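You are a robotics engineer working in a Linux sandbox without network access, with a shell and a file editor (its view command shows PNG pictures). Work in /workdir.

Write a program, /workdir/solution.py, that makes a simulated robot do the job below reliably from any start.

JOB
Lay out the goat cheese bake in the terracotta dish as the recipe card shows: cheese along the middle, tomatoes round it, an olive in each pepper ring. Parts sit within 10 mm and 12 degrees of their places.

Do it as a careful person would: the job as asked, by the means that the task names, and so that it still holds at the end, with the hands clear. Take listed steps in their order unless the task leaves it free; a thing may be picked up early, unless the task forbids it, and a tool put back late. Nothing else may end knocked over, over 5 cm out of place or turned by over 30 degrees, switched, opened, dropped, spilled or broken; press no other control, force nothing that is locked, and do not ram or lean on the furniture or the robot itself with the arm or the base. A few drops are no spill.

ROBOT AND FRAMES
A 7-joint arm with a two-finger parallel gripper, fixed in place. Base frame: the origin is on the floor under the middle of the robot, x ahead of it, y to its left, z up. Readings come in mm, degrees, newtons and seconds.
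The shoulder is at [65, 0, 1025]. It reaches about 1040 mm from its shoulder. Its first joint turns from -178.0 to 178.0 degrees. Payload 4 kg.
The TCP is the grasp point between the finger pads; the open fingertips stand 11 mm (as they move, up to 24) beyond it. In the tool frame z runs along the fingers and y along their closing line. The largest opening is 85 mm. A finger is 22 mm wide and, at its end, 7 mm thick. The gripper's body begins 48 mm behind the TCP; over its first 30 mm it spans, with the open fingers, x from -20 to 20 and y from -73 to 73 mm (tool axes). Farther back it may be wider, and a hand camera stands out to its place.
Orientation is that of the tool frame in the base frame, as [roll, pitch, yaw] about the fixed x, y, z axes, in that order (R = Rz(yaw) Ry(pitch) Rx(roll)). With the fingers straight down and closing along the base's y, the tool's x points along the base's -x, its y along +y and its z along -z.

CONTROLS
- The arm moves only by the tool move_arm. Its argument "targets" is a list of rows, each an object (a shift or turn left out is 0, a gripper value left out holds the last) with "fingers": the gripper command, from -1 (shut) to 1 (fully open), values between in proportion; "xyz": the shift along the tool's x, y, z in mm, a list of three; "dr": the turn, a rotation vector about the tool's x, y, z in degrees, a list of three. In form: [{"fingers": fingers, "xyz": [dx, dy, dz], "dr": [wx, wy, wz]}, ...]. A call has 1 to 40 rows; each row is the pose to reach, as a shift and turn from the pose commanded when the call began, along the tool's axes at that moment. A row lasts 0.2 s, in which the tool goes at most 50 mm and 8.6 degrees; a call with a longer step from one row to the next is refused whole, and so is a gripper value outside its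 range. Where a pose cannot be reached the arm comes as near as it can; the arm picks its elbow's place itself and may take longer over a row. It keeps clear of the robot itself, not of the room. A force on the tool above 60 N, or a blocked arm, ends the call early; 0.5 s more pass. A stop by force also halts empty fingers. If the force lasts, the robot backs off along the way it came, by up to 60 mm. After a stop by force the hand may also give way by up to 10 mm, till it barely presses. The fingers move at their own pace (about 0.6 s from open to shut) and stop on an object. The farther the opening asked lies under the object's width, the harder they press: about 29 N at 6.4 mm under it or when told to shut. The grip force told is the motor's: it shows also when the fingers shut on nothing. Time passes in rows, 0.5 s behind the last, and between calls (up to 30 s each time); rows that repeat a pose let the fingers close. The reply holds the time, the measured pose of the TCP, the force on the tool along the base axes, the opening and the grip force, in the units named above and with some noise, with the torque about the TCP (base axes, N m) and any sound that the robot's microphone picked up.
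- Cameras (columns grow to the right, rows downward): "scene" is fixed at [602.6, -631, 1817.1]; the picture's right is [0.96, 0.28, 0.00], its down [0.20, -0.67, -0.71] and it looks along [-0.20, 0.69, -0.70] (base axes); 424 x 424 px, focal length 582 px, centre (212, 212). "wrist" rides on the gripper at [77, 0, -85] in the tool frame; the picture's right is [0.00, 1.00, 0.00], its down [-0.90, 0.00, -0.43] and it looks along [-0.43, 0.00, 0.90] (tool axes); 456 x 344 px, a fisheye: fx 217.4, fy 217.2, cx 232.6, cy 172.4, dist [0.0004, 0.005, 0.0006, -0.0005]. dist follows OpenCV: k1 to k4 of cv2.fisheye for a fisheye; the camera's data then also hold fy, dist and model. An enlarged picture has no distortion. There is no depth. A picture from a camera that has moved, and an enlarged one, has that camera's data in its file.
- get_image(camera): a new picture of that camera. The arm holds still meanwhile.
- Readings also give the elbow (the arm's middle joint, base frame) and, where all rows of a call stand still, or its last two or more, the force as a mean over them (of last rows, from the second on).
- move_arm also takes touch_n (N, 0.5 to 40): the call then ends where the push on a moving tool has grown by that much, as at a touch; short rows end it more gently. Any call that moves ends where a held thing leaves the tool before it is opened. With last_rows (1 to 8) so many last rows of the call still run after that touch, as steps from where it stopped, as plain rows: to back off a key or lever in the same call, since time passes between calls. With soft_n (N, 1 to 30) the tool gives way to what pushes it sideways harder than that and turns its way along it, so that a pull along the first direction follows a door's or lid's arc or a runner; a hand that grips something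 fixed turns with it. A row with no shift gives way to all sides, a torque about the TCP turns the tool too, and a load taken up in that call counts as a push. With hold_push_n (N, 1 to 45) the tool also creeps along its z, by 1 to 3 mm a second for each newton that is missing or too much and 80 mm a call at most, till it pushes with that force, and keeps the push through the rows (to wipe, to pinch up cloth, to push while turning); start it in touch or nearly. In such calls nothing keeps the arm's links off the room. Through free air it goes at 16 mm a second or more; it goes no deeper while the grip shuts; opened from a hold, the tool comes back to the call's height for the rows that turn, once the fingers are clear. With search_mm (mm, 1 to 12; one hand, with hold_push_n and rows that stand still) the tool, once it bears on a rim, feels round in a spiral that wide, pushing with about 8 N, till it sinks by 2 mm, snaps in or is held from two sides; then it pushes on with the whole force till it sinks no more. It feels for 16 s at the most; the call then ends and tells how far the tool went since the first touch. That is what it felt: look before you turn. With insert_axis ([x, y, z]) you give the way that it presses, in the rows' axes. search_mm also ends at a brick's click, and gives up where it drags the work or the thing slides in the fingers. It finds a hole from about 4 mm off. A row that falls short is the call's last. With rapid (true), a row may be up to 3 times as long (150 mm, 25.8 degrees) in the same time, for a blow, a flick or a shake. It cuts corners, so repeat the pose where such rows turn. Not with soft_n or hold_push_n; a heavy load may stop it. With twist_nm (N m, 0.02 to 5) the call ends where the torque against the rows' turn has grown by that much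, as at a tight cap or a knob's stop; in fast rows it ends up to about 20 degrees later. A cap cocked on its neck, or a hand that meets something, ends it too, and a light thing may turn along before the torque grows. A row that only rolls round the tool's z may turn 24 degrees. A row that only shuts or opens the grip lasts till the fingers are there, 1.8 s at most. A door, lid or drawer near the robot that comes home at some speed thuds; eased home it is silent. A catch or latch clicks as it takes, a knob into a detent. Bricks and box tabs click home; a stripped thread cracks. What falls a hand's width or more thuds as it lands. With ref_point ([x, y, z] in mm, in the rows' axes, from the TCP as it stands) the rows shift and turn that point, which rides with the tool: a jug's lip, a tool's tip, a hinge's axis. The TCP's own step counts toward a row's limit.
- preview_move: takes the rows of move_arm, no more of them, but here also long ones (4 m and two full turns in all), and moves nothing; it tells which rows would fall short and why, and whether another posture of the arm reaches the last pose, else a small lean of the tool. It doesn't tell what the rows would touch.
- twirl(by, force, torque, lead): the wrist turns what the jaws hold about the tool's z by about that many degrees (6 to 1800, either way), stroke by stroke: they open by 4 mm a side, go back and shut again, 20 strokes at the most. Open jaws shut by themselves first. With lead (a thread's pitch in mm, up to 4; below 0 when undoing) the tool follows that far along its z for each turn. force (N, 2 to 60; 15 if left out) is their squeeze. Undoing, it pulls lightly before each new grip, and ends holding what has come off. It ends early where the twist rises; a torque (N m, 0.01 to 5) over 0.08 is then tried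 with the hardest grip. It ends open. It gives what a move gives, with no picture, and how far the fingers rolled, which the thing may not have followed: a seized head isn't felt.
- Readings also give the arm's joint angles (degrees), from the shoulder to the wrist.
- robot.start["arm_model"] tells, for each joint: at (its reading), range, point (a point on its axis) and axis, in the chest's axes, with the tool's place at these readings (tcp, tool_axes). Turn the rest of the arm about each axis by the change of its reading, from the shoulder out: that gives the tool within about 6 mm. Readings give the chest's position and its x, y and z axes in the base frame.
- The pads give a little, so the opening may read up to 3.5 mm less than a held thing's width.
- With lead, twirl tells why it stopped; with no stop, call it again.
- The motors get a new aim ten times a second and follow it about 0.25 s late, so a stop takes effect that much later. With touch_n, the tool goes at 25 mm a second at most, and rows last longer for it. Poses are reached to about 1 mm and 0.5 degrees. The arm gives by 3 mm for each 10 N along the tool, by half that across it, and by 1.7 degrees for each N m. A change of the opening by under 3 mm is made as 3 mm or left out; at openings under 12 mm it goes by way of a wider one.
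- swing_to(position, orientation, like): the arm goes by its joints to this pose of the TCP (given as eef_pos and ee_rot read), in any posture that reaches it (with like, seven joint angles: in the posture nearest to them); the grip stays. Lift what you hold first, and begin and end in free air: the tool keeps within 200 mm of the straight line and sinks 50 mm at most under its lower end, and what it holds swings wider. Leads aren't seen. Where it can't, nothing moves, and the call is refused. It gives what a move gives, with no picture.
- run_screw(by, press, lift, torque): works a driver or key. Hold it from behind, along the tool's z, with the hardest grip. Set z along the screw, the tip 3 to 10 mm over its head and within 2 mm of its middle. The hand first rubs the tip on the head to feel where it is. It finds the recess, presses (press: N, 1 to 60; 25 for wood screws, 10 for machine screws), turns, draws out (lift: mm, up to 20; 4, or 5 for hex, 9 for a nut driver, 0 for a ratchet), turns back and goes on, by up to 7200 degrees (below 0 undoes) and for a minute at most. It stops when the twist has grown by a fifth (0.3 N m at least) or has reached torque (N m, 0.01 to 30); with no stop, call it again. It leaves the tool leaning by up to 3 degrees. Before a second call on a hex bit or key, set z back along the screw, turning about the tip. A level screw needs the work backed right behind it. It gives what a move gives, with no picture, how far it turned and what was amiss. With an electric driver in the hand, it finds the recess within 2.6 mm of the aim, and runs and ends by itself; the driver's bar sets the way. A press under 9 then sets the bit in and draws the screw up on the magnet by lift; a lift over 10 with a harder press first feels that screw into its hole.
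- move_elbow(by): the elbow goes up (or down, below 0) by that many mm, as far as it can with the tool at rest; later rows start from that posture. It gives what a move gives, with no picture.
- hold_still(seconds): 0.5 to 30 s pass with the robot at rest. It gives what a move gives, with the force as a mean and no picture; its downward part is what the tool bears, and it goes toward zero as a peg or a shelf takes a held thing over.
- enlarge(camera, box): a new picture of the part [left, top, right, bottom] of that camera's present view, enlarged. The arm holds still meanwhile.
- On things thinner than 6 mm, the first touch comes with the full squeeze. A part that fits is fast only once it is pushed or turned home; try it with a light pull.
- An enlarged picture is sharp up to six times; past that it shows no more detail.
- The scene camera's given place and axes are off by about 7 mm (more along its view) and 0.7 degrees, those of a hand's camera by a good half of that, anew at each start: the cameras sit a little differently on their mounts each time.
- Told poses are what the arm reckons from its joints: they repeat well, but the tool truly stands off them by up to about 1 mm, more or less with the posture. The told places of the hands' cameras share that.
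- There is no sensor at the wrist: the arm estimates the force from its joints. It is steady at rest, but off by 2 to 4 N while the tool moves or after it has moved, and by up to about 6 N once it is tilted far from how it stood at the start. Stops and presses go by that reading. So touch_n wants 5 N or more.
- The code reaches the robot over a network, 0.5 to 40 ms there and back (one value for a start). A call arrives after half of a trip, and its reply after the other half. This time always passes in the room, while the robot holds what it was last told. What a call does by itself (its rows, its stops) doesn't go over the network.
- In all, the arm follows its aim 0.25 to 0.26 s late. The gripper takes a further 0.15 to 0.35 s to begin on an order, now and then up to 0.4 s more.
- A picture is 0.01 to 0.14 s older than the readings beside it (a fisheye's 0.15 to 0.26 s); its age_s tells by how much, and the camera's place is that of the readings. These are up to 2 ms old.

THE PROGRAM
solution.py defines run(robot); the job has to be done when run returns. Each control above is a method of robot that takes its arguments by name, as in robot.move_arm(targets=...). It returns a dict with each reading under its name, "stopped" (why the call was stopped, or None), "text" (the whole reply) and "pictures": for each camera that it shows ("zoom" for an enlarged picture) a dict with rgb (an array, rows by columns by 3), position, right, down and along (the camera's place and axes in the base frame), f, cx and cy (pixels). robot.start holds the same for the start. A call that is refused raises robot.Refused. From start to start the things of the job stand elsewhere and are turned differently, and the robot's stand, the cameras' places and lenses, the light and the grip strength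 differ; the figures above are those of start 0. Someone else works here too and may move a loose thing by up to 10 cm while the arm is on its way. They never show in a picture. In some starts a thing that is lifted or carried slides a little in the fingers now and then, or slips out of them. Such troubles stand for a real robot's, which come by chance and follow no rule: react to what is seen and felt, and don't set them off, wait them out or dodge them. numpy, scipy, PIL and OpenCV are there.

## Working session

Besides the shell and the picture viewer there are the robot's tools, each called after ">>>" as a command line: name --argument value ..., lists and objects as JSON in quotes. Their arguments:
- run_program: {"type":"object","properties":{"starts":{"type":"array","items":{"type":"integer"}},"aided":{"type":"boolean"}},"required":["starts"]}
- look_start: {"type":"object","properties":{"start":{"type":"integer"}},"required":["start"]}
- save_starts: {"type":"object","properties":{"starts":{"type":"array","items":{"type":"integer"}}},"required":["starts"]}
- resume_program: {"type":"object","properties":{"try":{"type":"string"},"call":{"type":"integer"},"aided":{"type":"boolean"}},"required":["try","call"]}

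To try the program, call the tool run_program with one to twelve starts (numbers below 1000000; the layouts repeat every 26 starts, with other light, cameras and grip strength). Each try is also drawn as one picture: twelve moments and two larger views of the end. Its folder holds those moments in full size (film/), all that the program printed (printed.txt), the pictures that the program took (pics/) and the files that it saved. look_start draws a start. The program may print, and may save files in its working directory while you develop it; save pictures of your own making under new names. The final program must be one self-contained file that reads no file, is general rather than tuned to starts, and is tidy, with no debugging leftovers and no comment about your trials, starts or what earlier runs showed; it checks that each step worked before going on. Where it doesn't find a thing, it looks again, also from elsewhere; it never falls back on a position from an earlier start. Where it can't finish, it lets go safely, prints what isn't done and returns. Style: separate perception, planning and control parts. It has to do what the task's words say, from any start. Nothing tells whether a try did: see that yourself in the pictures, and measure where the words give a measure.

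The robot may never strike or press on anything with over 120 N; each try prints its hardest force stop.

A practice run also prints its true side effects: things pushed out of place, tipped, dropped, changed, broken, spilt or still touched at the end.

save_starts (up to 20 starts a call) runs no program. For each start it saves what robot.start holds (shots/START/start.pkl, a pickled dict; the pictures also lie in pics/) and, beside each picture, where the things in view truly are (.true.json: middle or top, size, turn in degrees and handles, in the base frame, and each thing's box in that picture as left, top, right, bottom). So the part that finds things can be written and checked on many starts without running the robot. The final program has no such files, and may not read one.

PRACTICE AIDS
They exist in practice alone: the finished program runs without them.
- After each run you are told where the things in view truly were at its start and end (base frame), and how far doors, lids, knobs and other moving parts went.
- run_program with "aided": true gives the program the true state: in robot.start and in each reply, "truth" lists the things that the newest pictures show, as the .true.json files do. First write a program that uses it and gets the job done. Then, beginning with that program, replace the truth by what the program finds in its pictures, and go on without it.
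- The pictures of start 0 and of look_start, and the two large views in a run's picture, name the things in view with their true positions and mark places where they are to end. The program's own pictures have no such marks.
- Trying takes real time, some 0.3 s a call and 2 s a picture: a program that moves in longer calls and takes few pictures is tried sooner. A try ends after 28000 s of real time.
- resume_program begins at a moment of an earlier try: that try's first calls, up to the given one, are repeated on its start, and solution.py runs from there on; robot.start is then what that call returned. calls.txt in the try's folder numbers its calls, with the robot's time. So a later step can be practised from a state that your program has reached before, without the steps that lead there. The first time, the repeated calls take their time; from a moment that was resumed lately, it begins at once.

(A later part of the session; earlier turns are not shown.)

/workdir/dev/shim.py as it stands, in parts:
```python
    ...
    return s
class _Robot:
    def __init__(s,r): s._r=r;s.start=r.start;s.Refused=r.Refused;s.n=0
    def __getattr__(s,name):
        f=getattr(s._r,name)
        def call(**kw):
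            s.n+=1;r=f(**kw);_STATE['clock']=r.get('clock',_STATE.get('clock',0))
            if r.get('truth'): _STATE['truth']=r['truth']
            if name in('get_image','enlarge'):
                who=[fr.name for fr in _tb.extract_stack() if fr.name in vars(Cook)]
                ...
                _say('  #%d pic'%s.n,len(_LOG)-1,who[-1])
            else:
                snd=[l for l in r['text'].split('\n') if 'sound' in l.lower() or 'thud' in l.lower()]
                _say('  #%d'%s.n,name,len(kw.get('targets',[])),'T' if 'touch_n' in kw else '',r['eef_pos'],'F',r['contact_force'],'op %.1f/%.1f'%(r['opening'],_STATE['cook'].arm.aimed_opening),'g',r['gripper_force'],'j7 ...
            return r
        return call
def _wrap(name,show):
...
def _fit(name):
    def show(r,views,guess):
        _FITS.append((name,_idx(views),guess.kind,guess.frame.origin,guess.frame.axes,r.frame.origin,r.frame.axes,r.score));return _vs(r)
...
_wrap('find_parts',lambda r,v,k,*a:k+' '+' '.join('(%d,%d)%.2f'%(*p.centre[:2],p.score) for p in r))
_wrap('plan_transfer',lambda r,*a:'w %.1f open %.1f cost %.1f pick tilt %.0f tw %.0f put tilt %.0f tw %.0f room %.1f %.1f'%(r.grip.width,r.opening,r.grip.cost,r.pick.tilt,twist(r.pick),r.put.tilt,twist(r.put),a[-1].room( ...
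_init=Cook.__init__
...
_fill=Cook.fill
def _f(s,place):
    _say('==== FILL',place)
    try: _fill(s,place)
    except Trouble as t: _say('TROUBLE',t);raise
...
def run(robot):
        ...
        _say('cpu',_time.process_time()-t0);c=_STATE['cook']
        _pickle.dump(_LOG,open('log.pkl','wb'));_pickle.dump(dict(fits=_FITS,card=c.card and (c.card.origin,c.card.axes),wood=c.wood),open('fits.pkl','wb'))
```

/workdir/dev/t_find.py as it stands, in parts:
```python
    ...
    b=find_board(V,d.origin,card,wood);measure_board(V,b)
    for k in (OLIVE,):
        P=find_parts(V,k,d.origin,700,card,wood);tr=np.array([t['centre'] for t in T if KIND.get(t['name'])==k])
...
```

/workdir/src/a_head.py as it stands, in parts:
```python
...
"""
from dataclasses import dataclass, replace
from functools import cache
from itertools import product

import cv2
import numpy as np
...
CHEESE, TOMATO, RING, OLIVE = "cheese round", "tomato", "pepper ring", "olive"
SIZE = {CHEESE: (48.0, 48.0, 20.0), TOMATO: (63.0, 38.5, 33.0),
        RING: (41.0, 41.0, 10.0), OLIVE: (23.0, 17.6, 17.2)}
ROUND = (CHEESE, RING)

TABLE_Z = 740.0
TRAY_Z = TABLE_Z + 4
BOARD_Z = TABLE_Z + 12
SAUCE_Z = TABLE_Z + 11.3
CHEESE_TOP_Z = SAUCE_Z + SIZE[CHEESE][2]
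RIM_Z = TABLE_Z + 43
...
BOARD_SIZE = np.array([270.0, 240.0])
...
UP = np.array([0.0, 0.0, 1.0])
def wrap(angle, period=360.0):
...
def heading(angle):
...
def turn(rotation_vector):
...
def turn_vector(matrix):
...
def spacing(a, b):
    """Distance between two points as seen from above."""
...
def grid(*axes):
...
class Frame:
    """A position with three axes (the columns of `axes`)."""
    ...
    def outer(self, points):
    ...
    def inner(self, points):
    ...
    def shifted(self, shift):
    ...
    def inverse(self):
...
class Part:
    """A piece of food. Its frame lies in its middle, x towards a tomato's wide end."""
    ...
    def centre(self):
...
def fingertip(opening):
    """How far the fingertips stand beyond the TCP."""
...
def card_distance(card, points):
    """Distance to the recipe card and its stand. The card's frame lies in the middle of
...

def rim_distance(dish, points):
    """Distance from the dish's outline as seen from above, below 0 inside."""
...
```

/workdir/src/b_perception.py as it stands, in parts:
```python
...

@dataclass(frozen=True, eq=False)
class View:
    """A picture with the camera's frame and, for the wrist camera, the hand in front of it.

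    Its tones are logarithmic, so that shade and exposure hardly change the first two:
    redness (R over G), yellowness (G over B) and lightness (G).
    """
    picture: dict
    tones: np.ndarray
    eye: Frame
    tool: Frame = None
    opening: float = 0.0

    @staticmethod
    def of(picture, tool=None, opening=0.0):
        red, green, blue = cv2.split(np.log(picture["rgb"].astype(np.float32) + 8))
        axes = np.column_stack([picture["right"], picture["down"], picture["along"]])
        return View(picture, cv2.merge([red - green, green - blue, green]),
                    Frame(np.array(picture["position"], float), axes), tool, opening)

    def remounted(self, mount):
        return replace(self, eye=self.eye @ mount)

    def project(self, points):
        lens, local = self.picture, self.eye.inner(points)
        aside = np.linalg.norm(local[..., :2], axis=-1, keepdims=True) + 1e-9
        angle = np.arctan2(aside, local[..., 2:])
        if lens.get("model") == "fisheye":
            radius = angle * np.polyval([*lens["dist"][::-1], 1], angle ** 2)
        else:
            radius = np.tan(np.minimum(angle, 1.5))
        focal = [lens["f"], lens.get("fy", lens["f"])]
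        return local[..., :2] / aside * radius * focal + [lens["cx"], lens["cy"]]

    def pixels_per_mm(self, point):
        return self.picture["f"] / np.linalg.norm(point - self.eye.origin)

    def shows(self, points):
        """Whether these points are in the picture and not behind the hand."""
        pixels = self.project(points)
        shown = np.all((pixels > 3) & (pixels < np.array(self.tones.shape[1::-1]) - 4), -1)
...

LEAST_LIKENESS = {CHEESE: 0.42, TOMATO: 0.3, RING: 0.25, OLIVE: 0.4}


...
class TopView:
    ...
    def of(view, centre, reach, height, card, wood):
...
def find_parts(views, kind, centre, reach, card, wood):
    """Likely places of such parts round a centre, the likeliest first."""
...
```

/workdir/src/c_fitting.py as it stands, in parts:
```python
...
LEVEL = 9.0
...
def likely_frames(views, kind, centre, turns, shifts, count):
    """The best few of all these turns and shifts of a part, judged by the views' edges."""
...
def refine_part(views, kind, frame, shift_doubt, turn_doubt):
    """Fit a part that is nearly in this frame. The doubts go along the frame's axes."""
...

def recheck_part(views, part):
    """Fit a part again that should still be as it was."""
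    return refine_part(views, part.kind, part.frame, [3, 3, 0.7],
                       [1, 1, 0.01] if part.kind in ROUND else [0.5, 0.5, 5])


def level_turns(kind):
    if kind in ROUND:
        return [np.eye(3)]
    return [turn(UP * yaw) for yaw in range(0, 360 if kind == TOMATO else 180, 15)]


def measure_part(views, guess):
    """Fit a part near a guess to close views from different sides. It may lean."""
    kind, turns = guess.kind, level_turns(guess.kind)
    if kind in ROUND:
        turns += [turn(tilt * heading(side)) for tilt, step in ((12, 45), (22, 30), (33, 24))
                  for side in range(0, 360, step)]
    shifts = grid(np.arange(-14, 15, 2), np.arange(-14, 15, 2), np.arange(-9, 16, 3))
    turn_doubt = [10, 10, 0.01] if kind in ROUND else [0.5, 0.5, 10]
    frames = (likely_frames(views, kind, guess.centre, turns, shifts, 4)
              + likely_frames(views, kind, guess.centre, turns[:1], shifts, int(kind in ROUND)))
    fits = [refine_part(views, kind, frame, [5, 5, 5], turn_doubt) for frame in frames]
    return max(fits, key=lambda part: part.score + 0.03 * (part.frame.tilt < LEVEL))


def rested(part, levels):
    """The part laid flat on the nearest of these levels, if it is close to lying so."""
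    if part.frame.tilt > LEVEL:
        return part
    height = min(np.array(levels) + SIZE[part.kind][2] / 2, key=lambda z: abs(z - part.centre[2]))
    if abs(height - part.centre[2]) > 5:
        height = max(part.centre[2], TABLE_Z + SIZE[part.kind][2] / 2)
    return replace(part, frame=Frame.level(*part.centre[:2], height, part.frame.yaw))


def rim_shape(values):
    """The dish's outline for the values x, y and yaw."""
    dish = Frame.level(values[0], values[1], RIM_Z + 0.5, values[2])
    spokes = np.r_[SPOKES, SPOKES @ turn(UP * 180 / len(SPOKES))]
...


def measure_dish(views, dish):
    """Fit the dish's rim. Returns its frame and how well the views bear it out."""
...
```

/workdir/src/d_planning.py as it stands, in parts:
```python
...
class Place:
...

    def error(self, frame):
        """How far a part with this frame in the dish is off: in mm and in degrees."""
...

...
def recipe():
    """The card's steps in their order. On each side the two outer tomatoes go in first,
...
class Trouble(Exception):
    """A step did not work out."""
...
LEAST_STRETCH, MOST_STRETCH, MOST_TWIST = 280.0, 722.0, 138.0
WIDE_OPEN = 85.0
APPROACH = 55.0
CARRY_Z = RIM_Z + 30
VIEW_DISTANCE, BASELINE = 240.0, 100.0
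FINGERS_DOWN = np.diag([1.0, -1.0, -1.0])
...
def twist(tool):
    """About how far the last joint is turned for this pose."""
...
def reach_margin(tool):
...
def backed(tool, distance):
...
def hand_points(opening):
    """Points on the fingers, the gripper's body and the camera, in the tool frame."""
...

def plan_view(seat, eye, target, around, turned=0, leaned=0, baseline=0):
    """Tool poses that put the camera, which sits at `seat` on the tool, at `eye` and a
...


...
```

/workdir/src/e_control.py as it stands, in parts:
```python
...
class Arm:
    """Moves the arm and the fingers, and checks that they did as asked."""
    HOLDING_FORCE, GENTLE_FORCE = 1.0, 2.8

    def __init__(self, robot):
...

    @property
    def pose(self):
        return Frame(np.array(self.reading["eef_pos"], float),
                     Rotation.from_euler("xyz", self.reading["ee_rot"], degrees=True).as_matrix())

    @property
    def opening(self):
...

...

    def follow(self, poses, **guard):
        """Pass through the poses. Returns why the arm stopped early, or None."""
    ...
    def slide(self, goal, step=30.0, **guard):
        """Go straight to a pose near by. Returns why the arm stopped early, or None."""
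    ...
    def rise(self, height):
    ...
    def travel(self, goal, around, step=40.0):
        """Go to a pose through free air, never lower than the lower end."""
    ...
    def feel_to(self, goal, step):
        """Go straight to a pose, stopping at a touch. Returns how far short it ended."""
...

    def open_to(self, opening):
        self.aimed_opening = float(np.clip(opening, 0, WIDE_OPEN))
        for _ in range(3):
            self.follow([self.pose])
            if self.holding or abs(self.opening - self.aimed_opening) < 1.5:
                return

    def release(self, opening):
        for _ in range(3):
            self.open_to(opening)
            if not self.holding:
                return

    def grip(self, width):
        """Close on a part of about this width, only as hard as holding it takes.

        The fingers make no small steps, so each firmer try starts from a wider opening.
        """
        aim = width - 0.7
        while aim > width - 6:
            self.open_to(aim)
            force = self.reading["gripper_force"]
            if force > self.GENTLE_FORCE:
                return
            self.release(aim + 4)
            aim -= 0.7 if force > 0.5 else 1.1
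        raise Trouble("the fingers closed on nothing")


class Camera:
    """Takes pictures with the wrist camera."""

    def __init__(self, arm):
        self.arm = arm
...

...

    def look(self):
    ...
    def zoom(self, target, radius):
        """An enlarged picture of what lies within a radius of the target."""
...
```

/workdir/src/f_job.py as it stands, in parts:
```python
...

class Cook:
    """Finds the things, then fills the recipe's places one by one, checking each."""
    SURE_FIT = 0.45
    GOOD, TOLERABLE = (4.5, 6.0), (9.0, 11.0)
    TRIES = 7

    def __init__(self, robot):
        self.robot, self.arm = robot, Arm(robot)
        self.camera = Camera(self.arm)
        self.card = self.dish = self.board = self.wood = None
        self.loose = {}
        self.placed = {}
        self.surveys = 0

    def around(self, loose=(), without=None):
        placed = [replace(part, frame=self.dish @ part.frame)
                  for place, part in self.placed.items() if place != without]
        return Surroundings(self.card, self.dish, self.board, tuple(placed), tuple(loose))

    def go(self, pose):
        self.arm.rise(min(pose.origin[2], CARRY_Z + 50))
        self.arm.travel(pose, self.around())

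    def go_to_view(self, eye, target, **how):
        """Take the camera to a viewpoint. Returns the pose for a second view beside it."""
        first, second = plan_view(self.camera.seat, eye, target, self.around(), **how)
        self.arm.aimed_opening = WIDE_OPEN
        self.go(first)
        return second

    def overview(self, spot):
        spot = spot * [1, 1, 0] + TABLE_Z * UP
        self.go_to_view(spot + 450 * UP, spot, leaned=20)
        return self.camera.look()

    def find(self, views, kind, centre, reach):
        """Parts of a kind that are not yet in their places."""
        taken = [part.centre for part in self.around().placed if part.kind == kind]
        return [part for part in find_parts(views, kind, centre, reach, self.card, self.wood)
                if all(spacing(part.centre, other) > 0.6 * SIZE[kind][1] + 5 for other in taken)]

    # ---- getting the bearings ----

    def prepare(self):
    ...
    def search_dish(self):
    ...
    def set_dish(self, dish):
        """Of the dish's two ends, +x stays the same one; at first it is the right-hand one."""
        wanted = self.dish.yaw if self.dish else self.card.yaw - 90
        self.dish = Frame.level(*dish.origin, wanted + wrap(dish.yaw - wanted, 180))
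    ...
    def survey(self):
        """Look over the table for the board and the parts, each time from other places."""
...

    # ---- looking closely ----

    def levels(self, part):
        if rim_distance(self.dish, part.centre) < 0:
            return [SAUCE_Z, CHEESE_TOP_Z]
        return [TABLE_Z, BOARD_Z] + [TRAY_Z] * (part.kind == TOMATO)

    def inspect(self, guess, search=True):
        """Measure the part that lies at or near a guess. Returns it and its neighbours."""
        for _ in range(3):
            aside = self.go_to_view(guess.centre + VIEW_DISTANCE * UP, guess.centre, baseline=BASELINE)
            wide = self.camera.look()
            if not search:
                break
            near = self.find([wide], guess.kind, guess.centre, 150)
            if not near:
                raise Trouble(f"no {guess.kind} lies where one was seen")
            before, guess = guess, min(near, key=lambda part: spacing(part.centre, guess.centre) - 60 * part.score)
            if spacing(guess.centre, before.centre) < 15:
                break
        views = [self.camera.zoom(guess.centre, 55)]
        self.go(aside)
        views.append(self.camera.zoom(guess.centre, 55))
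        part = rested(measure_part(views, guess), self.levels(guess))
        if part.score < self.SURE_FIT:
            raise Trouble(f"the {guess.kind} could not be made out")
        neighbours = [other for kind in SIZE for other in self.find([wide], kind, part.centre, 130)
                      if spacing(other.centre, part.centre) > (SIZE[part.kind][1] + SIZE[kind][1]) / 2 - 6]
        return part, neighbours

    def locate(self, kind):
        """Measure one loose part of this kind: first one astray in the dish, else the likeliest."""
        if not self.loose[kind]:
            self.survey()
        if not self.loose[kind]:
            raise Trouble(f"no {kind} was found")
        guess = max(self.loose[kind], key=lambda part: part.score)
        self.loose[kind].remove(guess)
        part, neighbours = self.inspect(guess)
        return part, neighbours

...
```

View /workdir/view/a.png

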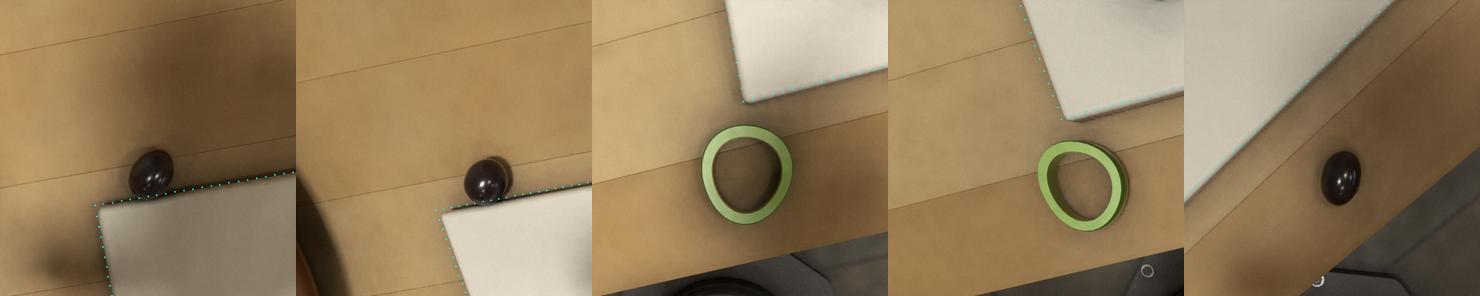

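```bash
cd /workdir; python3 - <<'E'
def sub(f,a,b):
    s=open(f).read();assert a in s,(f,a);open(f,'w').write(s.replace(a,b))
def between(f,a,b,new):
    s=open(f).read();i=s.index(a);j=s.index(b,i) if b else len(s);open(f,'w').write(s[:i]+new+s[j:])

f='src/a_head.py'
sub(f,'''def rim_distance(dish, points):''','''def board_distance(board, points):
    """Distance from the cutting board's outline as seen from above, below 0 inside."""
    beyond = np.abs(board.inner(points)[..., :2]) - BOARD_SIZE / 2
    return np.linalg.norm(np.maximum(beyond, 0), axis=-1) + np.minimum(beyond.max(-1), 0)


def rim_distance(dish, points):''')

f='src/b_perception.py'
sub(f,'''LEAST_LIKENESS = {CHEESE: 0.42, TOMATO: 0.3, RING: 0.25, OLIVE: 0.4}
''','''LEAST_LIKENESS = {CHEESE: 0.42, TOMATO: 0.45, RING: 0.25, OLIVE: 0.4}
SURE_LIKENESS = {CHEESE: 0.6, TOMATO: 0.7, RING: 0.5, OLIVE: 0.62}
''')

f='src/c_fitting.py'
between(f,'def recheck_part','def rim_shape','''def recheck_part(views, part):
    """Fit a part again that should still be as it was."""
    return refine_part(views, part.kind, part.frame, [3, 3, 0.5], [0.01, 0.01, 5 * (part.kind not in ROUND) + 0.01])


def measure_part(views, guess, rises=range(-9, 16, 3), may_lean=False):
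    """Fit a part near a guess to close views from different sides.

    `rises` are the heights above the guess that are tried. Only round parts lean.
    """
    kind = guess.kind
    shifts = grid(np.arange(-14, 15, 2), np.arange(-14, 15, 2), rises)
    shift_doubt = [5, 5, 5 if len(rises) > 1 else 0.5]

    def fits(turns, turn_doubt):
        return [refine_part(views, kind, frame, shift_doubt, turn_doubt)
                for frame in likely_frames(views, kind, guess.centre, turns, shifts, 4)]

    if kind not in ROUND:
        found = fits([turn(UP * yaw) for yaw in range(0, SYMMETRY[kind], 15)], [0.01, 0.01, 10])
    else:
        found = fits([np.eye(3)], [0.01] * 3)
        if may_lean:
            found += fits([turn(tilt * heading(side)) for tilt, step in ((12, 45), (22, 30), (33, 24))
                           for side in range(0, 360, step)], [10, 10, 0.01])
    return max(found, key=lambda part: part.score + 0.05 * (part.frame.tilt < LEVEL))


def rested(part, levels):
    """The part laid flat on the nearest of these levels, if it is close to lying so."""
    if part.frame.tilt > LEVEL:
        return part
    height = min(np.array(levels) + SIZE[part.kind][2] / 2, key=lambda z: abs(z - part.centre[2]))
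    if abs(height - part.centre[2]) > 8:
        height = max(part.centre[2], TABLE_Z + SIZE[part.kind][2] / 2)
    return replace(part, frame=Frame.level(*part.centre[:2], height, part.frame.yaw))


''')
sub('src/a_head.py','ROUND = (CHEESE, RING)\n','''ROUND = (CHEESE, RING)
SYMMETRY = {CHEESE: 15, RING: 15, TOMATO: 360, OLIVE: 180}  # turns that leave a part as it was
''')

f='src/d_planning.py'
sub(f,'CARRY_Z = RIM_Z + 30','CARRY_Z = RIM_Z + 20')
between(f,'@dataclass(frozen=True, eq=False)\nclass Surroundings','def plan_view','''@dataclass(frozen=True, eq=False)
class Surroundings:
    """What the hand has to keep clear of. `loose` parts are known only roughly; `shunned`
    are tool poses in which a grip has failed."""
    card: Frame
    dish: Frame = None
    board: Frame = None
    placed: tuple = ()
    loose: tuple = ()
    shunned: tuple = ()

    def card_room(self, tool):
        return card_distance(self.card, tool.outer(hand_points(WIDE_OPEN))).min()

    def room(self, points):
        """The least distance of these points from anything. Heights are known well, so
        room above a flat top counts fourfold."""
        def above(level):
            return 4 * (points[:, 2] - level)

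        rim = rim_distance(self.dish, points)
        wall = np.interp(points[:, 2], [SAUCE_Z, RIM_Z], [-21, -9]) - rim
        gaps = [above(TABLE_Z), card_distance(self.card, points) - 12,
                np.maximum.reduce([rim, points[:, 2] - RIM_Z, np.minimum(wall, above(SAUCE_Z))])]
        if self.board:
            gaps.append(np.maximum(board_distance(self.board, points) - 1, above(BOARD_Z)))
        for part in self.placed + self.loose:
            local, half = part.frame.inner(points), np.array(SIZE[part.kind]) / 2
            if part in self.loose:
                half = np.array([half[0], half[0], half[2] + 4])
            if part.kind in ROUND:
                gap = np.maximum(np.hypot(*local.T[:2]) - half[0], 4 * (local[:, 2] - half[2]))
            else:
                gap = np.linalg.norm(local, axis=1) * (1 - 1 / np.linalg.norm(local / half, 2.3, axis=1))
            gaps.append(np.maximum(gap, -2) if part in self.loose else gap)
        return np.min(gaps)

    def failures(self, tool):
        """How often a grip much like this one has failed."""
        return sum(np.linalg.norm(tool.origin - other.origin) < 4
                   and abs(tool.axes[:, 1] @ other.axes[:, 1]) > 0.95 for other in self.shunned)


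@dataclass(frozen=True, eq=False)
class Grip:
    """A way to hold a part: the tool's frame in the part's frame, and the width held."""
    tool: Frame
    width: float
    cost: float


@dataclass(frozen=True, eq=False)
class Transfer:
    """A plan for one part: where and how wide the hand takes it and where it lets go."""
    part: Part = None
    grip: Grip = None
    pick: Frame = None
    put: Frame = None
    opening: float = 0.0
    cost: float = np.inf

    @property
    def result(self):
        return Part(self.part.kind, self.put @ self.grip.tool.inverse())

    @property
    def is_nudge(self):
        move = self.pick.inverse() @ self.put
        return np.linalg.norm(move.origin) < 14 and np.linalg.norm(turn_vector(move.axes)) < 35


# The choices for a grip, each with its cost: the closing line's angle to the part's long
# axis, the fingertips' height above its underside, and its place across the pads.
HOLDS = {CHEESE: ({90: 0}, {5: 0, 9: 1, 13: 3}, {0: 0}),
         RING: ({90: 0}, {2: 0, 4: 1.5, 6: 4}, {0: 0}),
         TOMATO: ({90: 0, 270: 0, 0: 1, 180: 1}, {9: 0, 12.5: 1}, {0: 0}),
         OLIVE: ({angle: abs(angle - 90) / 15 for angle in range(0, 180, 15)},
                 {8: 0, 10.7: 7}, {0: 0, -5: 1.5, 5: 1.5})}
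RELEASE_GAP = 8.0
LEAST_ROOM = -4.0


def grips(kind):
    length, breadth, height = SIZE[kind]
    choices = [options.items() for options in HOLDS[kind]]
    for *picks, pitch in product(*choices, range(-32, 33, 8)):
        (angle, tips, aside), costs = zip(*picks)
        axes = turn(UP * (angle + 90)) @ FINGERS_DOWN @ turn([0, pitch, 0])
        width = np.linalg.norm(heading(angle) * [length, breadth, 0])
        beyond_middle = (height / 2 - tips - 11 * abs(axes[2, 0])) / abs(axes[2, 2])
        if beyond_middle > -2.5:
            tool = Frame(axes @ [aside, 0, beyond_middle - fingertip(width)], axes)
            yield Grip(tool, width, sum(costs) + abs(pitch) / 8 + max(0, 2 - beyond_middle))


def best_pose(kind, frame, grip, gap, around):
    """The cost and the best tool pose for this grip on a part in this frame, with the
    fingers opening by a gap."""
    hand = np.r_[hand_points(grip.width), hand_points(grip.width + gap)]
    best = np.inf, None
    for yaw in range(0, 360, SYMMETRY[kind]):
        tool = frame @ Frame.level(0, 0, 0, yaw) @ grip.tool
        raised = tool.shifted(UP * (CARRY_Z - TABLE_Z))
        margin = min(reach_margin(pose) for pose in (tool, raised, backed(tool, APPROACH)))
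        if margin < 0 or abs(twist(tool)) > MOST_TWIST:
            continue
        cost = (twist(tool) / 110) ** 2 + tool.tilt / 20 + max(0, 20 - margin) / 20 + 8 * around.failures(tool)
        if cost < best[0]:
            room = around.room(tool.outer(hand))
            cost += max(0, 6 - room) ** 2 / 3 if room > LEAST_ROOM else np.inf
            best = min(best, (cost, tool), key=itemgetter(0))
    return best


def plan_transfer(part, goals, around):
    """The best way to take a part to one of the goals: pairs of a frame and a cost.
    The plan's cost is infinite if there is no way."""
    plan = Transfer()
    for grip in sorted(grips(part.kind), key=lambda grip: grip.cost):
        if grip.cost >= plan.cost:
            break
        cost, put = np.inf, None
        for goal, extra in goals:
            if extra < cost:
                pose_cost, pose = best_pose(part.kind, goal, grip, RELEASE_GAP, around)
                cost, put = min((cost, put), (extra + pose_cost, pose), key=itemgetter(0))
        for gap, extra in ((16, 0), (8, 1.5)):
            if grip.cost + cost + extra < plan.cost:
                pose_cost, pick = best_pose(part.kind, part.frame, grip, gap, around)
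                if grip.cost + cost + extra + pose_cost < plan.cost:
                    plan = Transfer(part, grip, pick, put, grip.width + gap, grip.cost + cost + extra + pose_cost)
    return plan


''')
sub('src/a_head.py','from itertools import product\n','from itertools import product\nfrom operator import itemgetter\n')

f='src/e_control.py'
sub(f,'''    HOLDING_FORCE, GENTLE_FORCE = 1.0, 2.8
''','''    HOLDING_FORCE = 1.0
    GENTLE_FORCES = 2.6, 8.0
    SQUEEZE = {CHEESE: 2.3, RING: 3.4, TOMATO: 3.9, OLIVE: 2.7}  # closing past the width, mm
''')
between(f,'    def open_to','class Camera','''    def open_to(self, opening):
        """Set the fingers and wait till they have come to rest."""
        self.aimed_opening = float(np.clip(opening, 0, WIDE_OPEN))
        self.follow([self.pose])
        self.reading = self.robot.hold_still(seconds=0.5)

    def release(self, opening):
        for _ in range(3):
            self.open_to(opening)
            if not self.holding and self.opening > self.aimed_opening - 1.5:
                return

    def grip(self, kind, width):
        """Close on a part of about this width, only as hard as holding it takes.

        The fingers make no small steps, so each new try starts from a wider opening.
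        """
        least, most = self.GENTLE_FORCES
        self.open_to(width + 1.2)
        for _ in range(4):
            if self.holding:
                width = self.opening + 0.3
                self.release(width + RELEASE_GAP)
            self.open_to(width - self.SQUEEZE[kind])
            force = self.reading["gripper_force"]
            if least < force < most:
                return True
            width += np.clip((force - 4.5) / 3, -1.6, 3)
            self.release(width + RELEASE_GAP)
        return False


''')

f='src/f_job.py'
between(f,'class Cook','    # ---- getting the bearings','''class Cook:
    """Finds the things, then fills the recipe's places one by one, checking each."""
    SURE_FIT = 0.45
    GOOD, FAIR, TOLERABLE = (5.0, 7.0), (8.0, 9.0), (10.0, 12.0)
    TRIES = 10
    AWKWARD = 16.0

    def __init__(self, robot):
        self.robot, self.arm = robot, Arm(robot)
        self.camera = Camera(self.arm)
        self.card = self.dish = self.board = self.wood = None
        self.loose = {kind: [] for kind in SIZE}  # parts still to take, as roughly seen
        self.placed = {}  # for each filled place, its part in the dish's frame
        self.vacated = []  # parts as they lay before they were taken
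        self.shunned = []
        self.surveys = 0

    def lying_at(self, place):
        return replace(self.placed[place], frame=self.dish @ self.placed[place].frame)

    def note(self, place, part):
        self.placed[place] = replace(part, frame=self.dish.inverse() @ part.frame)

    def around(self, loose=(), without=None):
        """The surroundings, leaving out the part at one place with all that lies on it."""
        placed = [self.lying_at(place) for place in self.placed if without not in place.stack]
        return Surroundings(self.card, self.dish, self.board, tuple(placed), tuple(loose), tuple(self.shunned))

    def go(self, pose, opening=WIDE_OPEN):
        """Take the empty hand to a pose."""
        self.arm.rise(min(pose.origin[2], CARRY_Z + 50))
        self.arm.aimed_opening = opening
        self.arm.travel(pose, self.around())

    def go_to_view(self, eye, target, **how):
        """Take the camera to a viewpoint. Returns the pose for a second view beside it."""
        first, second = plan_view(self.camera.seat, eye, target, self.around(), **how)
        self.go(first)
        return second

    def overview(self, spot):
        spot = spot * [1, 1, 0] + TABLE_Z * UP
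        self.go_to_view(spot + 450 * UP, spot, leaned=20)
        return self.camera.look()

    def find(self, views, kind, centre, reach):
        """Parts of a kind that are not yet in their places."""
        taken = [part.centre for part in self.around().placed if part.kind == kind]
        return [part for part in find_parts(views, kind, centre, reach, self.card, self.wood)
                if all(spacing(part.centre, other) > 0.6 * SIZE[kind][1] + 8 for other in taken)]

    def remember(self, part, score):
        """Put a part on the list of loose ones; the highest score is taken first."""
        self.forget(part)
        self.loose[part.kind].append(replace(part, score=score))

    def forget(self, part):
        self.loose[part.kind] = [other for other in self.loose[part.kind]
                                 if spacing(other.centre, part.centre) > SIZE[part.kind][1] * 0.8]

''')
sub(f,'''        """Of the dish's two ends, +x stays the same one; at first it is the right-hand one."""
        wanted = self.dish.yaw if self.dish else self.card.yaw - 90''','''        """Of the dish's two ends, +x stays the same one: at first the right or far one."""
        wanted = self.dish.yaw if self.dish else self.card.yaw - 55''')
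between(f,'    # ---- looking closely',None,'''    # ---- looking closely ----

    def levels(self, part):
        """The heights of the surfaces that a part may rest on where it is."""
        if rim_distance(self.dish, part.centre) < 0:
            return [SAUCE_Z, CHEESE_TOP_Z]
        floors = [TABLE_Z, TRAY_Z][part.kind == TOMATO:][:1]
        if self.board is None:
            return floors + [BOARD_Z]
        edge = board_distance(self.board, part.centre)
        return floors * int(edge > -6) + [BOARD_Z] * int(edge < SIZE[part.kind][0] / 2 + 8)

    def measure(self, views, guess, place=None):
        """Fit a part. One that is near its place lies level there; others may lean where
        surfaces of different heights meet."""
        if place:
            floor = (self.dish @ place.frame).origin[2]
            level = replace(guess, frame=Frame.level(*guess.centre[:2], floor, guess.frame.yaw))
            part = measure_part(views, level, rises=[0])
            if part.score > self.SURE_FIT and spacing(part.centre, (self.dish @ place.frame).origin) < 10:
                return rested(part, [floor - SIZE[part.kind][2] / 2])
        part = measure_part(views, guess, may_lean=len(self.levels(guess)) > 1)
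        return rested(part, self.levels(part))

    def inspect(self, guess, place=None):
        """Measure the part at a place or the loose one near a guess. Returns it and its
        loose neighbours."""
        for _ in range(3):
            aside = self.go_to_view(guess.centre + VIEW_DISTANCE * UP, guess.centre, baseline=BASELINE)
            wide = self.camera.look()
            if place:
                break
            near = self.find([wide], guess.kind, guess.centre, 150)
            if not near:
                raise Trouble(f"no {guess.kind} lies where one was seen")
            before = guess
            guess = max(near, key=lambda part: part.score + 0.25 * (spacing(part.centre, before.centre) < 25)
                        - spacing(part.centre, before.centre) / 800)
            if spacing(guess.centre, before.centre) < 15:
                break
        views = [self.camera.zoom(guess.centre, 55)]
        self.go(aside)
        views.append(self.camera.zoom(guess.centre, 55))
        part = self.measure(views, guess, place)
        if part.score < self.SURE_FIT:
            self.placed.pop(place, None)
            raise Trouble(f"the {guess.kind} could not be made out")
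        neighbours = [other for kind in SIZE for other in self.find([wide], kind, part.centre, 130)
                      if other.score > SURE_LIKENESS[kind]
                      and spacing(other.centre, part.centre) > (SIZE[part.kind][1] + SIZE[kind][1]) / 2 - 4]
        return part, neighbours

    def locate(self, kind):
        """Measure the likeliest loose part of this kind."""
        if not self.loose[kind]:
            self.survey()
        if not self.loose[kind]:
            raise Trouble(f"no {kind} was found")
        guess = max(self.loose[kind], key=lambda part: part.score)
        self.forget(guess)
        part, neighbours = self.inspect(guess)
        self.forget(part)
        return part, neighbours

    def dish_has_moved(self, dish, support):
        return (support < self.SURE_FIT - 0.1 or spacing(dish.origin, self.dish.origin) > 3
                or abs(wrap(dish.yaw - self.dish.yaw)) > 2)

    def check_dish(self):
        """Measure the dish and every part that was put in it, and look for strays."""
        for _ in range(3):
            middle = self.dish.origin + 30 * UP
            aside = self.go_to_view(middle + 270 * UP, middle, leaned=6, baseline=BASELINE)
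            dish, support = measure_dish([self.camera.zoom(middle, 200)], self.dish)
            if support > self.SURE_FIT and spacing(dish.origin, self.dish.origin) < 10:
                break
            self.search_dish()
        else:
            raise Trouble("the dish could not be made out")
        if spacing(dish.origin, self.dish.origin) > 1.5 or abs(wrap(dish.yaw - self.dish.yaw)) > 1:
            self.set_dish(dish)
        views = [self.camera.zoom(middle, 120)]
        self.go(aside)
        views.append(self.camera.zoom(middle, 120))
        for place in list(self.placed):
            known = self.lying_at(place)
            part = recheck_part(views, known)
            if not 0 < 0.8 * known.score < part.score or spacing(part.centre, known.centre) > 2.5:
                part = self.measure(views, known, place)
            if part.score < self.SURE_FIT - 0.1:
                del self.placed[place]
                self.remember(known, 2)
            else:
                self.note(place, rested(part, self.levels(part)))
        for kind in SIZE:
            for part in self.find(views, kind, middle, 180):
                if part.score > SURE_LIKENESS[kind] and rim_distance(self.dish, part.centre) < -10:
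                    self.remember(part, 1.5)

    # ---- moving a part ----

    def goals(self, place):
        """The frames in which a part fills this place, each with a cost."""
        frame = place.frame
        if place.kind == OLIVE:  # the fingers do not fit into the ring, so it is let go just above
            frame = frame.shifted((self.placed[place.on].centre - frame.origin) * [1, 1, 0])
            return [((self.dish @ frame).shifted(UP * drop), drop) for drop in (0, 1.5, 3, 4.5, 7, 10)]
        frame = self.dish @ frame
        return [(frame, 0)] + [(frame @ Frame.level(0, 0, 0, 180), 25)] * (place.kind == TOMATO)

    def plan_parking(self, part, neighbours):
        """A plan that lays a part where another of its kind lay, to take it anew from there."""
        spots = [other.frame for other in self.vacated if other.kind == part.kind]
        if any(spacing(spot.origin, part.centre) < 15 for spot in spots):
            return Transfer()
        return plan_transfer(part, [(spot, 0) for spot in spots], self.around(neighbours))

    def pick(self, plan):
        arm, part = self.arm, plan.part
        hover = backed(plan.pick, APPROACH)
        self.go(hover.shifted(UP * max(0, CARRY_Z + 25 - hover.origin[2])), plan.opening)
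        arm.slide(hover)
        again = recheck_part([self.camera.zoom(part.centre, 50)], part)
        if again.score < 0.3 or spacing(again.centre, part.centre) > 3.5:
            raise Trouble(f"the {part.kind} has moved")
        if arm.feel_to(plan.pick, 5) > 2.5 or not arm.grip(part.kind, plan.grip.width):
            self.shunned.append(plan.pick)
            raise Trouble(f"the fingers did not get hold of the {part.kind}")

    def carry(self, plan, start, goal):
        """Lift the held part from one pose and bring it above another."""
        arm, in_hand = self.arm, plan.grip.tool.inverse()
        start, goal = (pose.shifted(UP * max(10, CARRY_Z - Part(plan.part.kind, pose @ in_hand).foot))
                       for pose in (start, goal))
        if arm.slide(arm.pose.shifted(UP * 8), 4) or arm.slide(start, 20) or not arm.holding:
            raise Trouble(f"the {plan.part.kind} slipped out")
        arm.travel(goal, self.around(), step=30)
        if not arm.holding:
            raise Trouble(f"the {plan.part.kind} slipped out")

    def set_down(self, plan, goal):
        if self.arm.feel_to(goal.shifted(UP * 0.3), 4) > 14 and self.arm.holding:
            raise Trouble(f"something is in the way of the {plan.part.kind}")
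        self.let_go()

    def let_go(self):
        arm = self.arm
        arm.release(arm.opening + RELEASE_GAP * arm.holding + 1)
        arm.slide(backed(arm.pose, 40), 15)

    def transfer(self, plan):
        self.pick(plan)
        if plan.is_nudge:
            self.arm.slide(self.arm.pose.shifted(UP * 1.5))
            self.arm.feel_to(plan.put.shifted(UP * 1.5), 2)
        else:
            self.carry(plan, plan.pick, plan.put)
            self.camera.zoom(self.arm.pose.outer(plan.grip.tool.inverse().origin), 45)
            into_dish = rim_distance(self.dish, plan.put.origin) < 0
            if into_dish and self.dish_has_moved(*measure_dish([self.camera.look()], self.dish)):
                raise Trouble("the dish has moved")
        self.set_down(plan, plan.put)

    def recover(self, plan):
        """After a setback: lay a part that is still held back where it was, free the hand,
        and note where to look for the part."""
        arm = self.arm
        if arm.holding:
            with suppress(Trouble):
                self.carry(plan, arm.pose, plan.pick)
                self.set_down(plan, plan.pick)
                self.remember(plan.part, 2)
                return
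        under_hand = Frame.level(*arm.pose.outer([0, 0, 15])[:2], plan.part.centre[2], 0)
        far = spacing(under_hand.origin, plan.part.centre) > 40
        self.remember(replace(plan.part, frame=under_hand) if far else plan.part, 2)
        self.let_go()

    def fill(self, place, limits):
        """Bring a part to this place, or set right the one that lies there."""
        if place in self.placed:
            part, neighbours = self.inspect(self.lying_at(place), place)
            self.note(place, part)
            if self.within(place, limits):
                return
        else:
            part, neighbours = self.locate(place.kind)
        direct = plan = plan_transfer(part, self.goals(place), self.around(neighbours, without=place))
        if plan.cost > self.AWKWARD and place not in self.placed:
            parking = self.plan_parking(part, neighbours)
            plan = parking if parking.cost < direct.cost - self.AWKWARD / 2 else direct
        if plan.cost == np.inf:
            if place not in self.placed:
                self.remember(part, SURE_LIKENESS[part.kind])
            raise Trouble(f"no room or reach to move the {part.kind}")
        try:
            self.transfer(plan)
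        except Trouble:
            self.recover(plan)
            raise
        if plan is not direct:
            self.remember(plan.result, 2)
            return
        if part.frame.tilt < LEVEL and rim_distance(self.dish, part.centre) > 0:
            self.vacated.append(part)
        self.note(place, plan.result)
        self.check_dish()

    def within(self, place, limits):
        return place in self.placed and np.all(np.less(place.error(self.placed[place].frame), limits))

    def work(self):
        self.prepare()
        places = recipe()
        tries = dict.fromkeys(places, 0)

        def limits(place):
            """A part is set right readily while it is the newest, later only if need be."""
            newest = not any(other in self.placed for other in places[places.index(place) + 1:])
            return self.GOOD if newest and tries[place] < 3 and place.kind != OLIVE else self.FAIR

        while True:
            waiting = [place for place in places if tries[place] < self.TRIES
                       and not self.within(place, limits(place))
                       and (place.on is None or place.on in self.placed)]
            if not waiting:
                break
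            place = waiting[0]
            tries[place] += 1
            try:
                self.fill(place, limits(place))
            except Trouble as trouble:
                print(f"Trying again: {trouble}.")
                self.check_dish()

    def undone(self):
        return [place for place in recipe() if not self.within(place, self.TOLERABLE)]


def run(robot):
    cook = Cook(robot)
    try:
        cook.work()
    except Trouble as trouble:
        print(f"Stopped: {trouble}.")
    undone = cook.undone()
    print("Not done: " + "; ".join(map(str, undone)) if undone else "The bake is laid out.")
''')
sub('src/a_head.py','from dataclasses','from contextlib import suppress\nfrom dataclasses')
sub('src/d_planning.py','''    def error(self, frame):''','''    @property
    def stack(self):
        """This place and those under it."""
        return [self] + (self.on.stack if self.on else [])

    def error(self, frame):''')

f='dev/shim.py'
between(f,"_wrap('plan_transfer'","_init=",'''_PLANS=[]
def _fr(f): return None if f is None else (f.origin,f.axes)
def _plan(r,part,goals,ar):
    pp=lambda p:(p.kind,_fr(p.frame),p.score)
    _PLANS.append(dict(t=_STATE['clock'],part=pp(part),goals=[(_fr(g),c) for g,c in goals],card=_fr(ar.card),dish=_fr(ar.dish),board=_fr(ar.board),placed=[pp(p) for p in ar.placed],loose=[pp(p) for p in ar.loose],shunned=[_fr(p) for p in ar.shunned]))
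    if r.cost==np.inf: return 'NONE'
    return 'w %.1f open %.1f cost %.1f/%.1f pick tilt %.0f tw %.0f put tilt %.0f tw %.0f room %.1f %.1f nb %d%s'%(r.grip.width,r.opening,r.grip.cost,r.cost,r.pick.tilt,twist(r.pick),r.put.tilt,twist(r.put),ar.room(r.pick.outer(hand_points(r.opening))),ar.room(r.put.outer(hand_points(r.grip.width+RELEASE_GAP))),len(ar.loose),' NUDGE'*int(r.is_nudge))
_wrap('plan_transfer',_plan)
''')
sub(f,"def _f(s,place):","def _f(s,place,limits):")
sub(f,"try: _fill(s,place)","try: _fill(s,place,limits)")
sub(f,"def show(r,views,guess):","def show(r,views,guess,*_):")
sub(f,"dict(fits=_FITS,","dict(fits=_FITS,plans=_PLANS,")
sub(f,"r['stopped'] or '',*snd)","(r['stopped'] or '')[:60],*snd,_held(r))")
sub(f,"class _Robot:",'''def _held(r):
    if r['gripper_force']<1 or not r.get('truth'): return ''
    tool=Frame(np.array(r['eef_pos'],float),Rotation.from_euler('xyz',r['ee_rot'],degrees=True).as_matrix())
    t=min(r['truth'],key=lambda t:np.linalg.norm(tool.inner(t['centre'])-[0,0,15]))
    return 'HELD %s yaw %.0f tilt %.0f'%(tool.inner(t['centre']).round(1),wrap(t['yaw']-tool.yaw),t['tilt'])
class _Robot:''')
E
python3 dev/build.py dev/shim.py; python3 -c "import solution"; python3 dev/t_find.py >/dev/null; sed -i 's/for k in (OLIVE,)/for k in (TOMATO,)/' dev/t_find.py; python3 dev/t_find.py | cut -c1-170
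```

```text
12 [0.24 0.42 0.  ] dish [1. 2.] -0.9  tom 6/6 0.91(3) 0.91(3) 0.90(2) 0.89(4) 0.89(3) 0.88(5) [0.67]  3.4s
18 [0.17 0.34 0.  ] dish [-1.  2.] 0.9  tom 6/6 0.94(2) 0.94(1) 0.93(2) 0.93(2) 0.93(2) 0.92(2)  4.4s
19 [0.22 0.46 0.  ] dish [-2.  3.] 0.8  tom 6/6 0.94(3) 0.93(5) 0.93(4) 0.93(2) 0.93(5) 0.92(2)  4.7s
9 [0.22 0.38 0.  ] dish [-0.  3.] -1.6  tom 6/6 0.95(6) 0.94(4) 0.94(2) 0.92(5) 0.90(7) 0.90(5) [0.66]  4.4s
10 [0.14 0.37 0.  ] dish [0. 1.] 1.0  tom 6/6 0.92(1) 0.90(0) 0.90(2) 0.87(3) 0.86(2) 0.85(5) [0.67]  4.1s
14 [0.22 0.33 0.  ] dish [2. 0.] -0.2  tom 6/6 0.93(2) 0.93(5) 0.93(3) 0.92(7) 0.92(5) 0.90(2)  4.6s
17 [0.25 0.46 0.  ] dish [1. 0.] 1.0  tom 6/6 0.93(1) 0.93(2) 0.93(0) 0.92(0) 0.92(0) 0.91(3) [0.59]  4.6s
20 [0.2  0.34 0.  ] dish [1. 3.] -0.4  tom 6/6 0.93(4) 0.91(6) 0.91(6) 0.88(7) 0.88(7) 0.87(6)  4.5s
22 [0.22 0.36 0.  ] dish [2. 2.] 0.7  tom 6/6 0.94(3) 0.93(1) 0.93(4) 0.93(2) 0.93(2) 0.93(1) [0.67]  3.3s
25 [0.32 0.49 0.  ] dish [-0.  2.] -0.4  tom 6/6 0.88(5) 0.87(6) 0.79(3) 0.78(0) 0.77(2) 0.76(6) [0.66]  3.0s
4 [0.25 0.41 0.  ] dish [-1.  2.] 0.9  tom 6/6 0.94(0) 0.93(2) 0.93(1) 0.92(1) 0.89(2) 0.89(1)  4.1s
5 [0.22 0.42 0.  ] dish [1. 1.] -0.1  tom 6/6 0.95(0) 0.94(2) 0.94(1) 0.93(2) 0.93(2) 0.90(3) [0.67]  4.5s
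```

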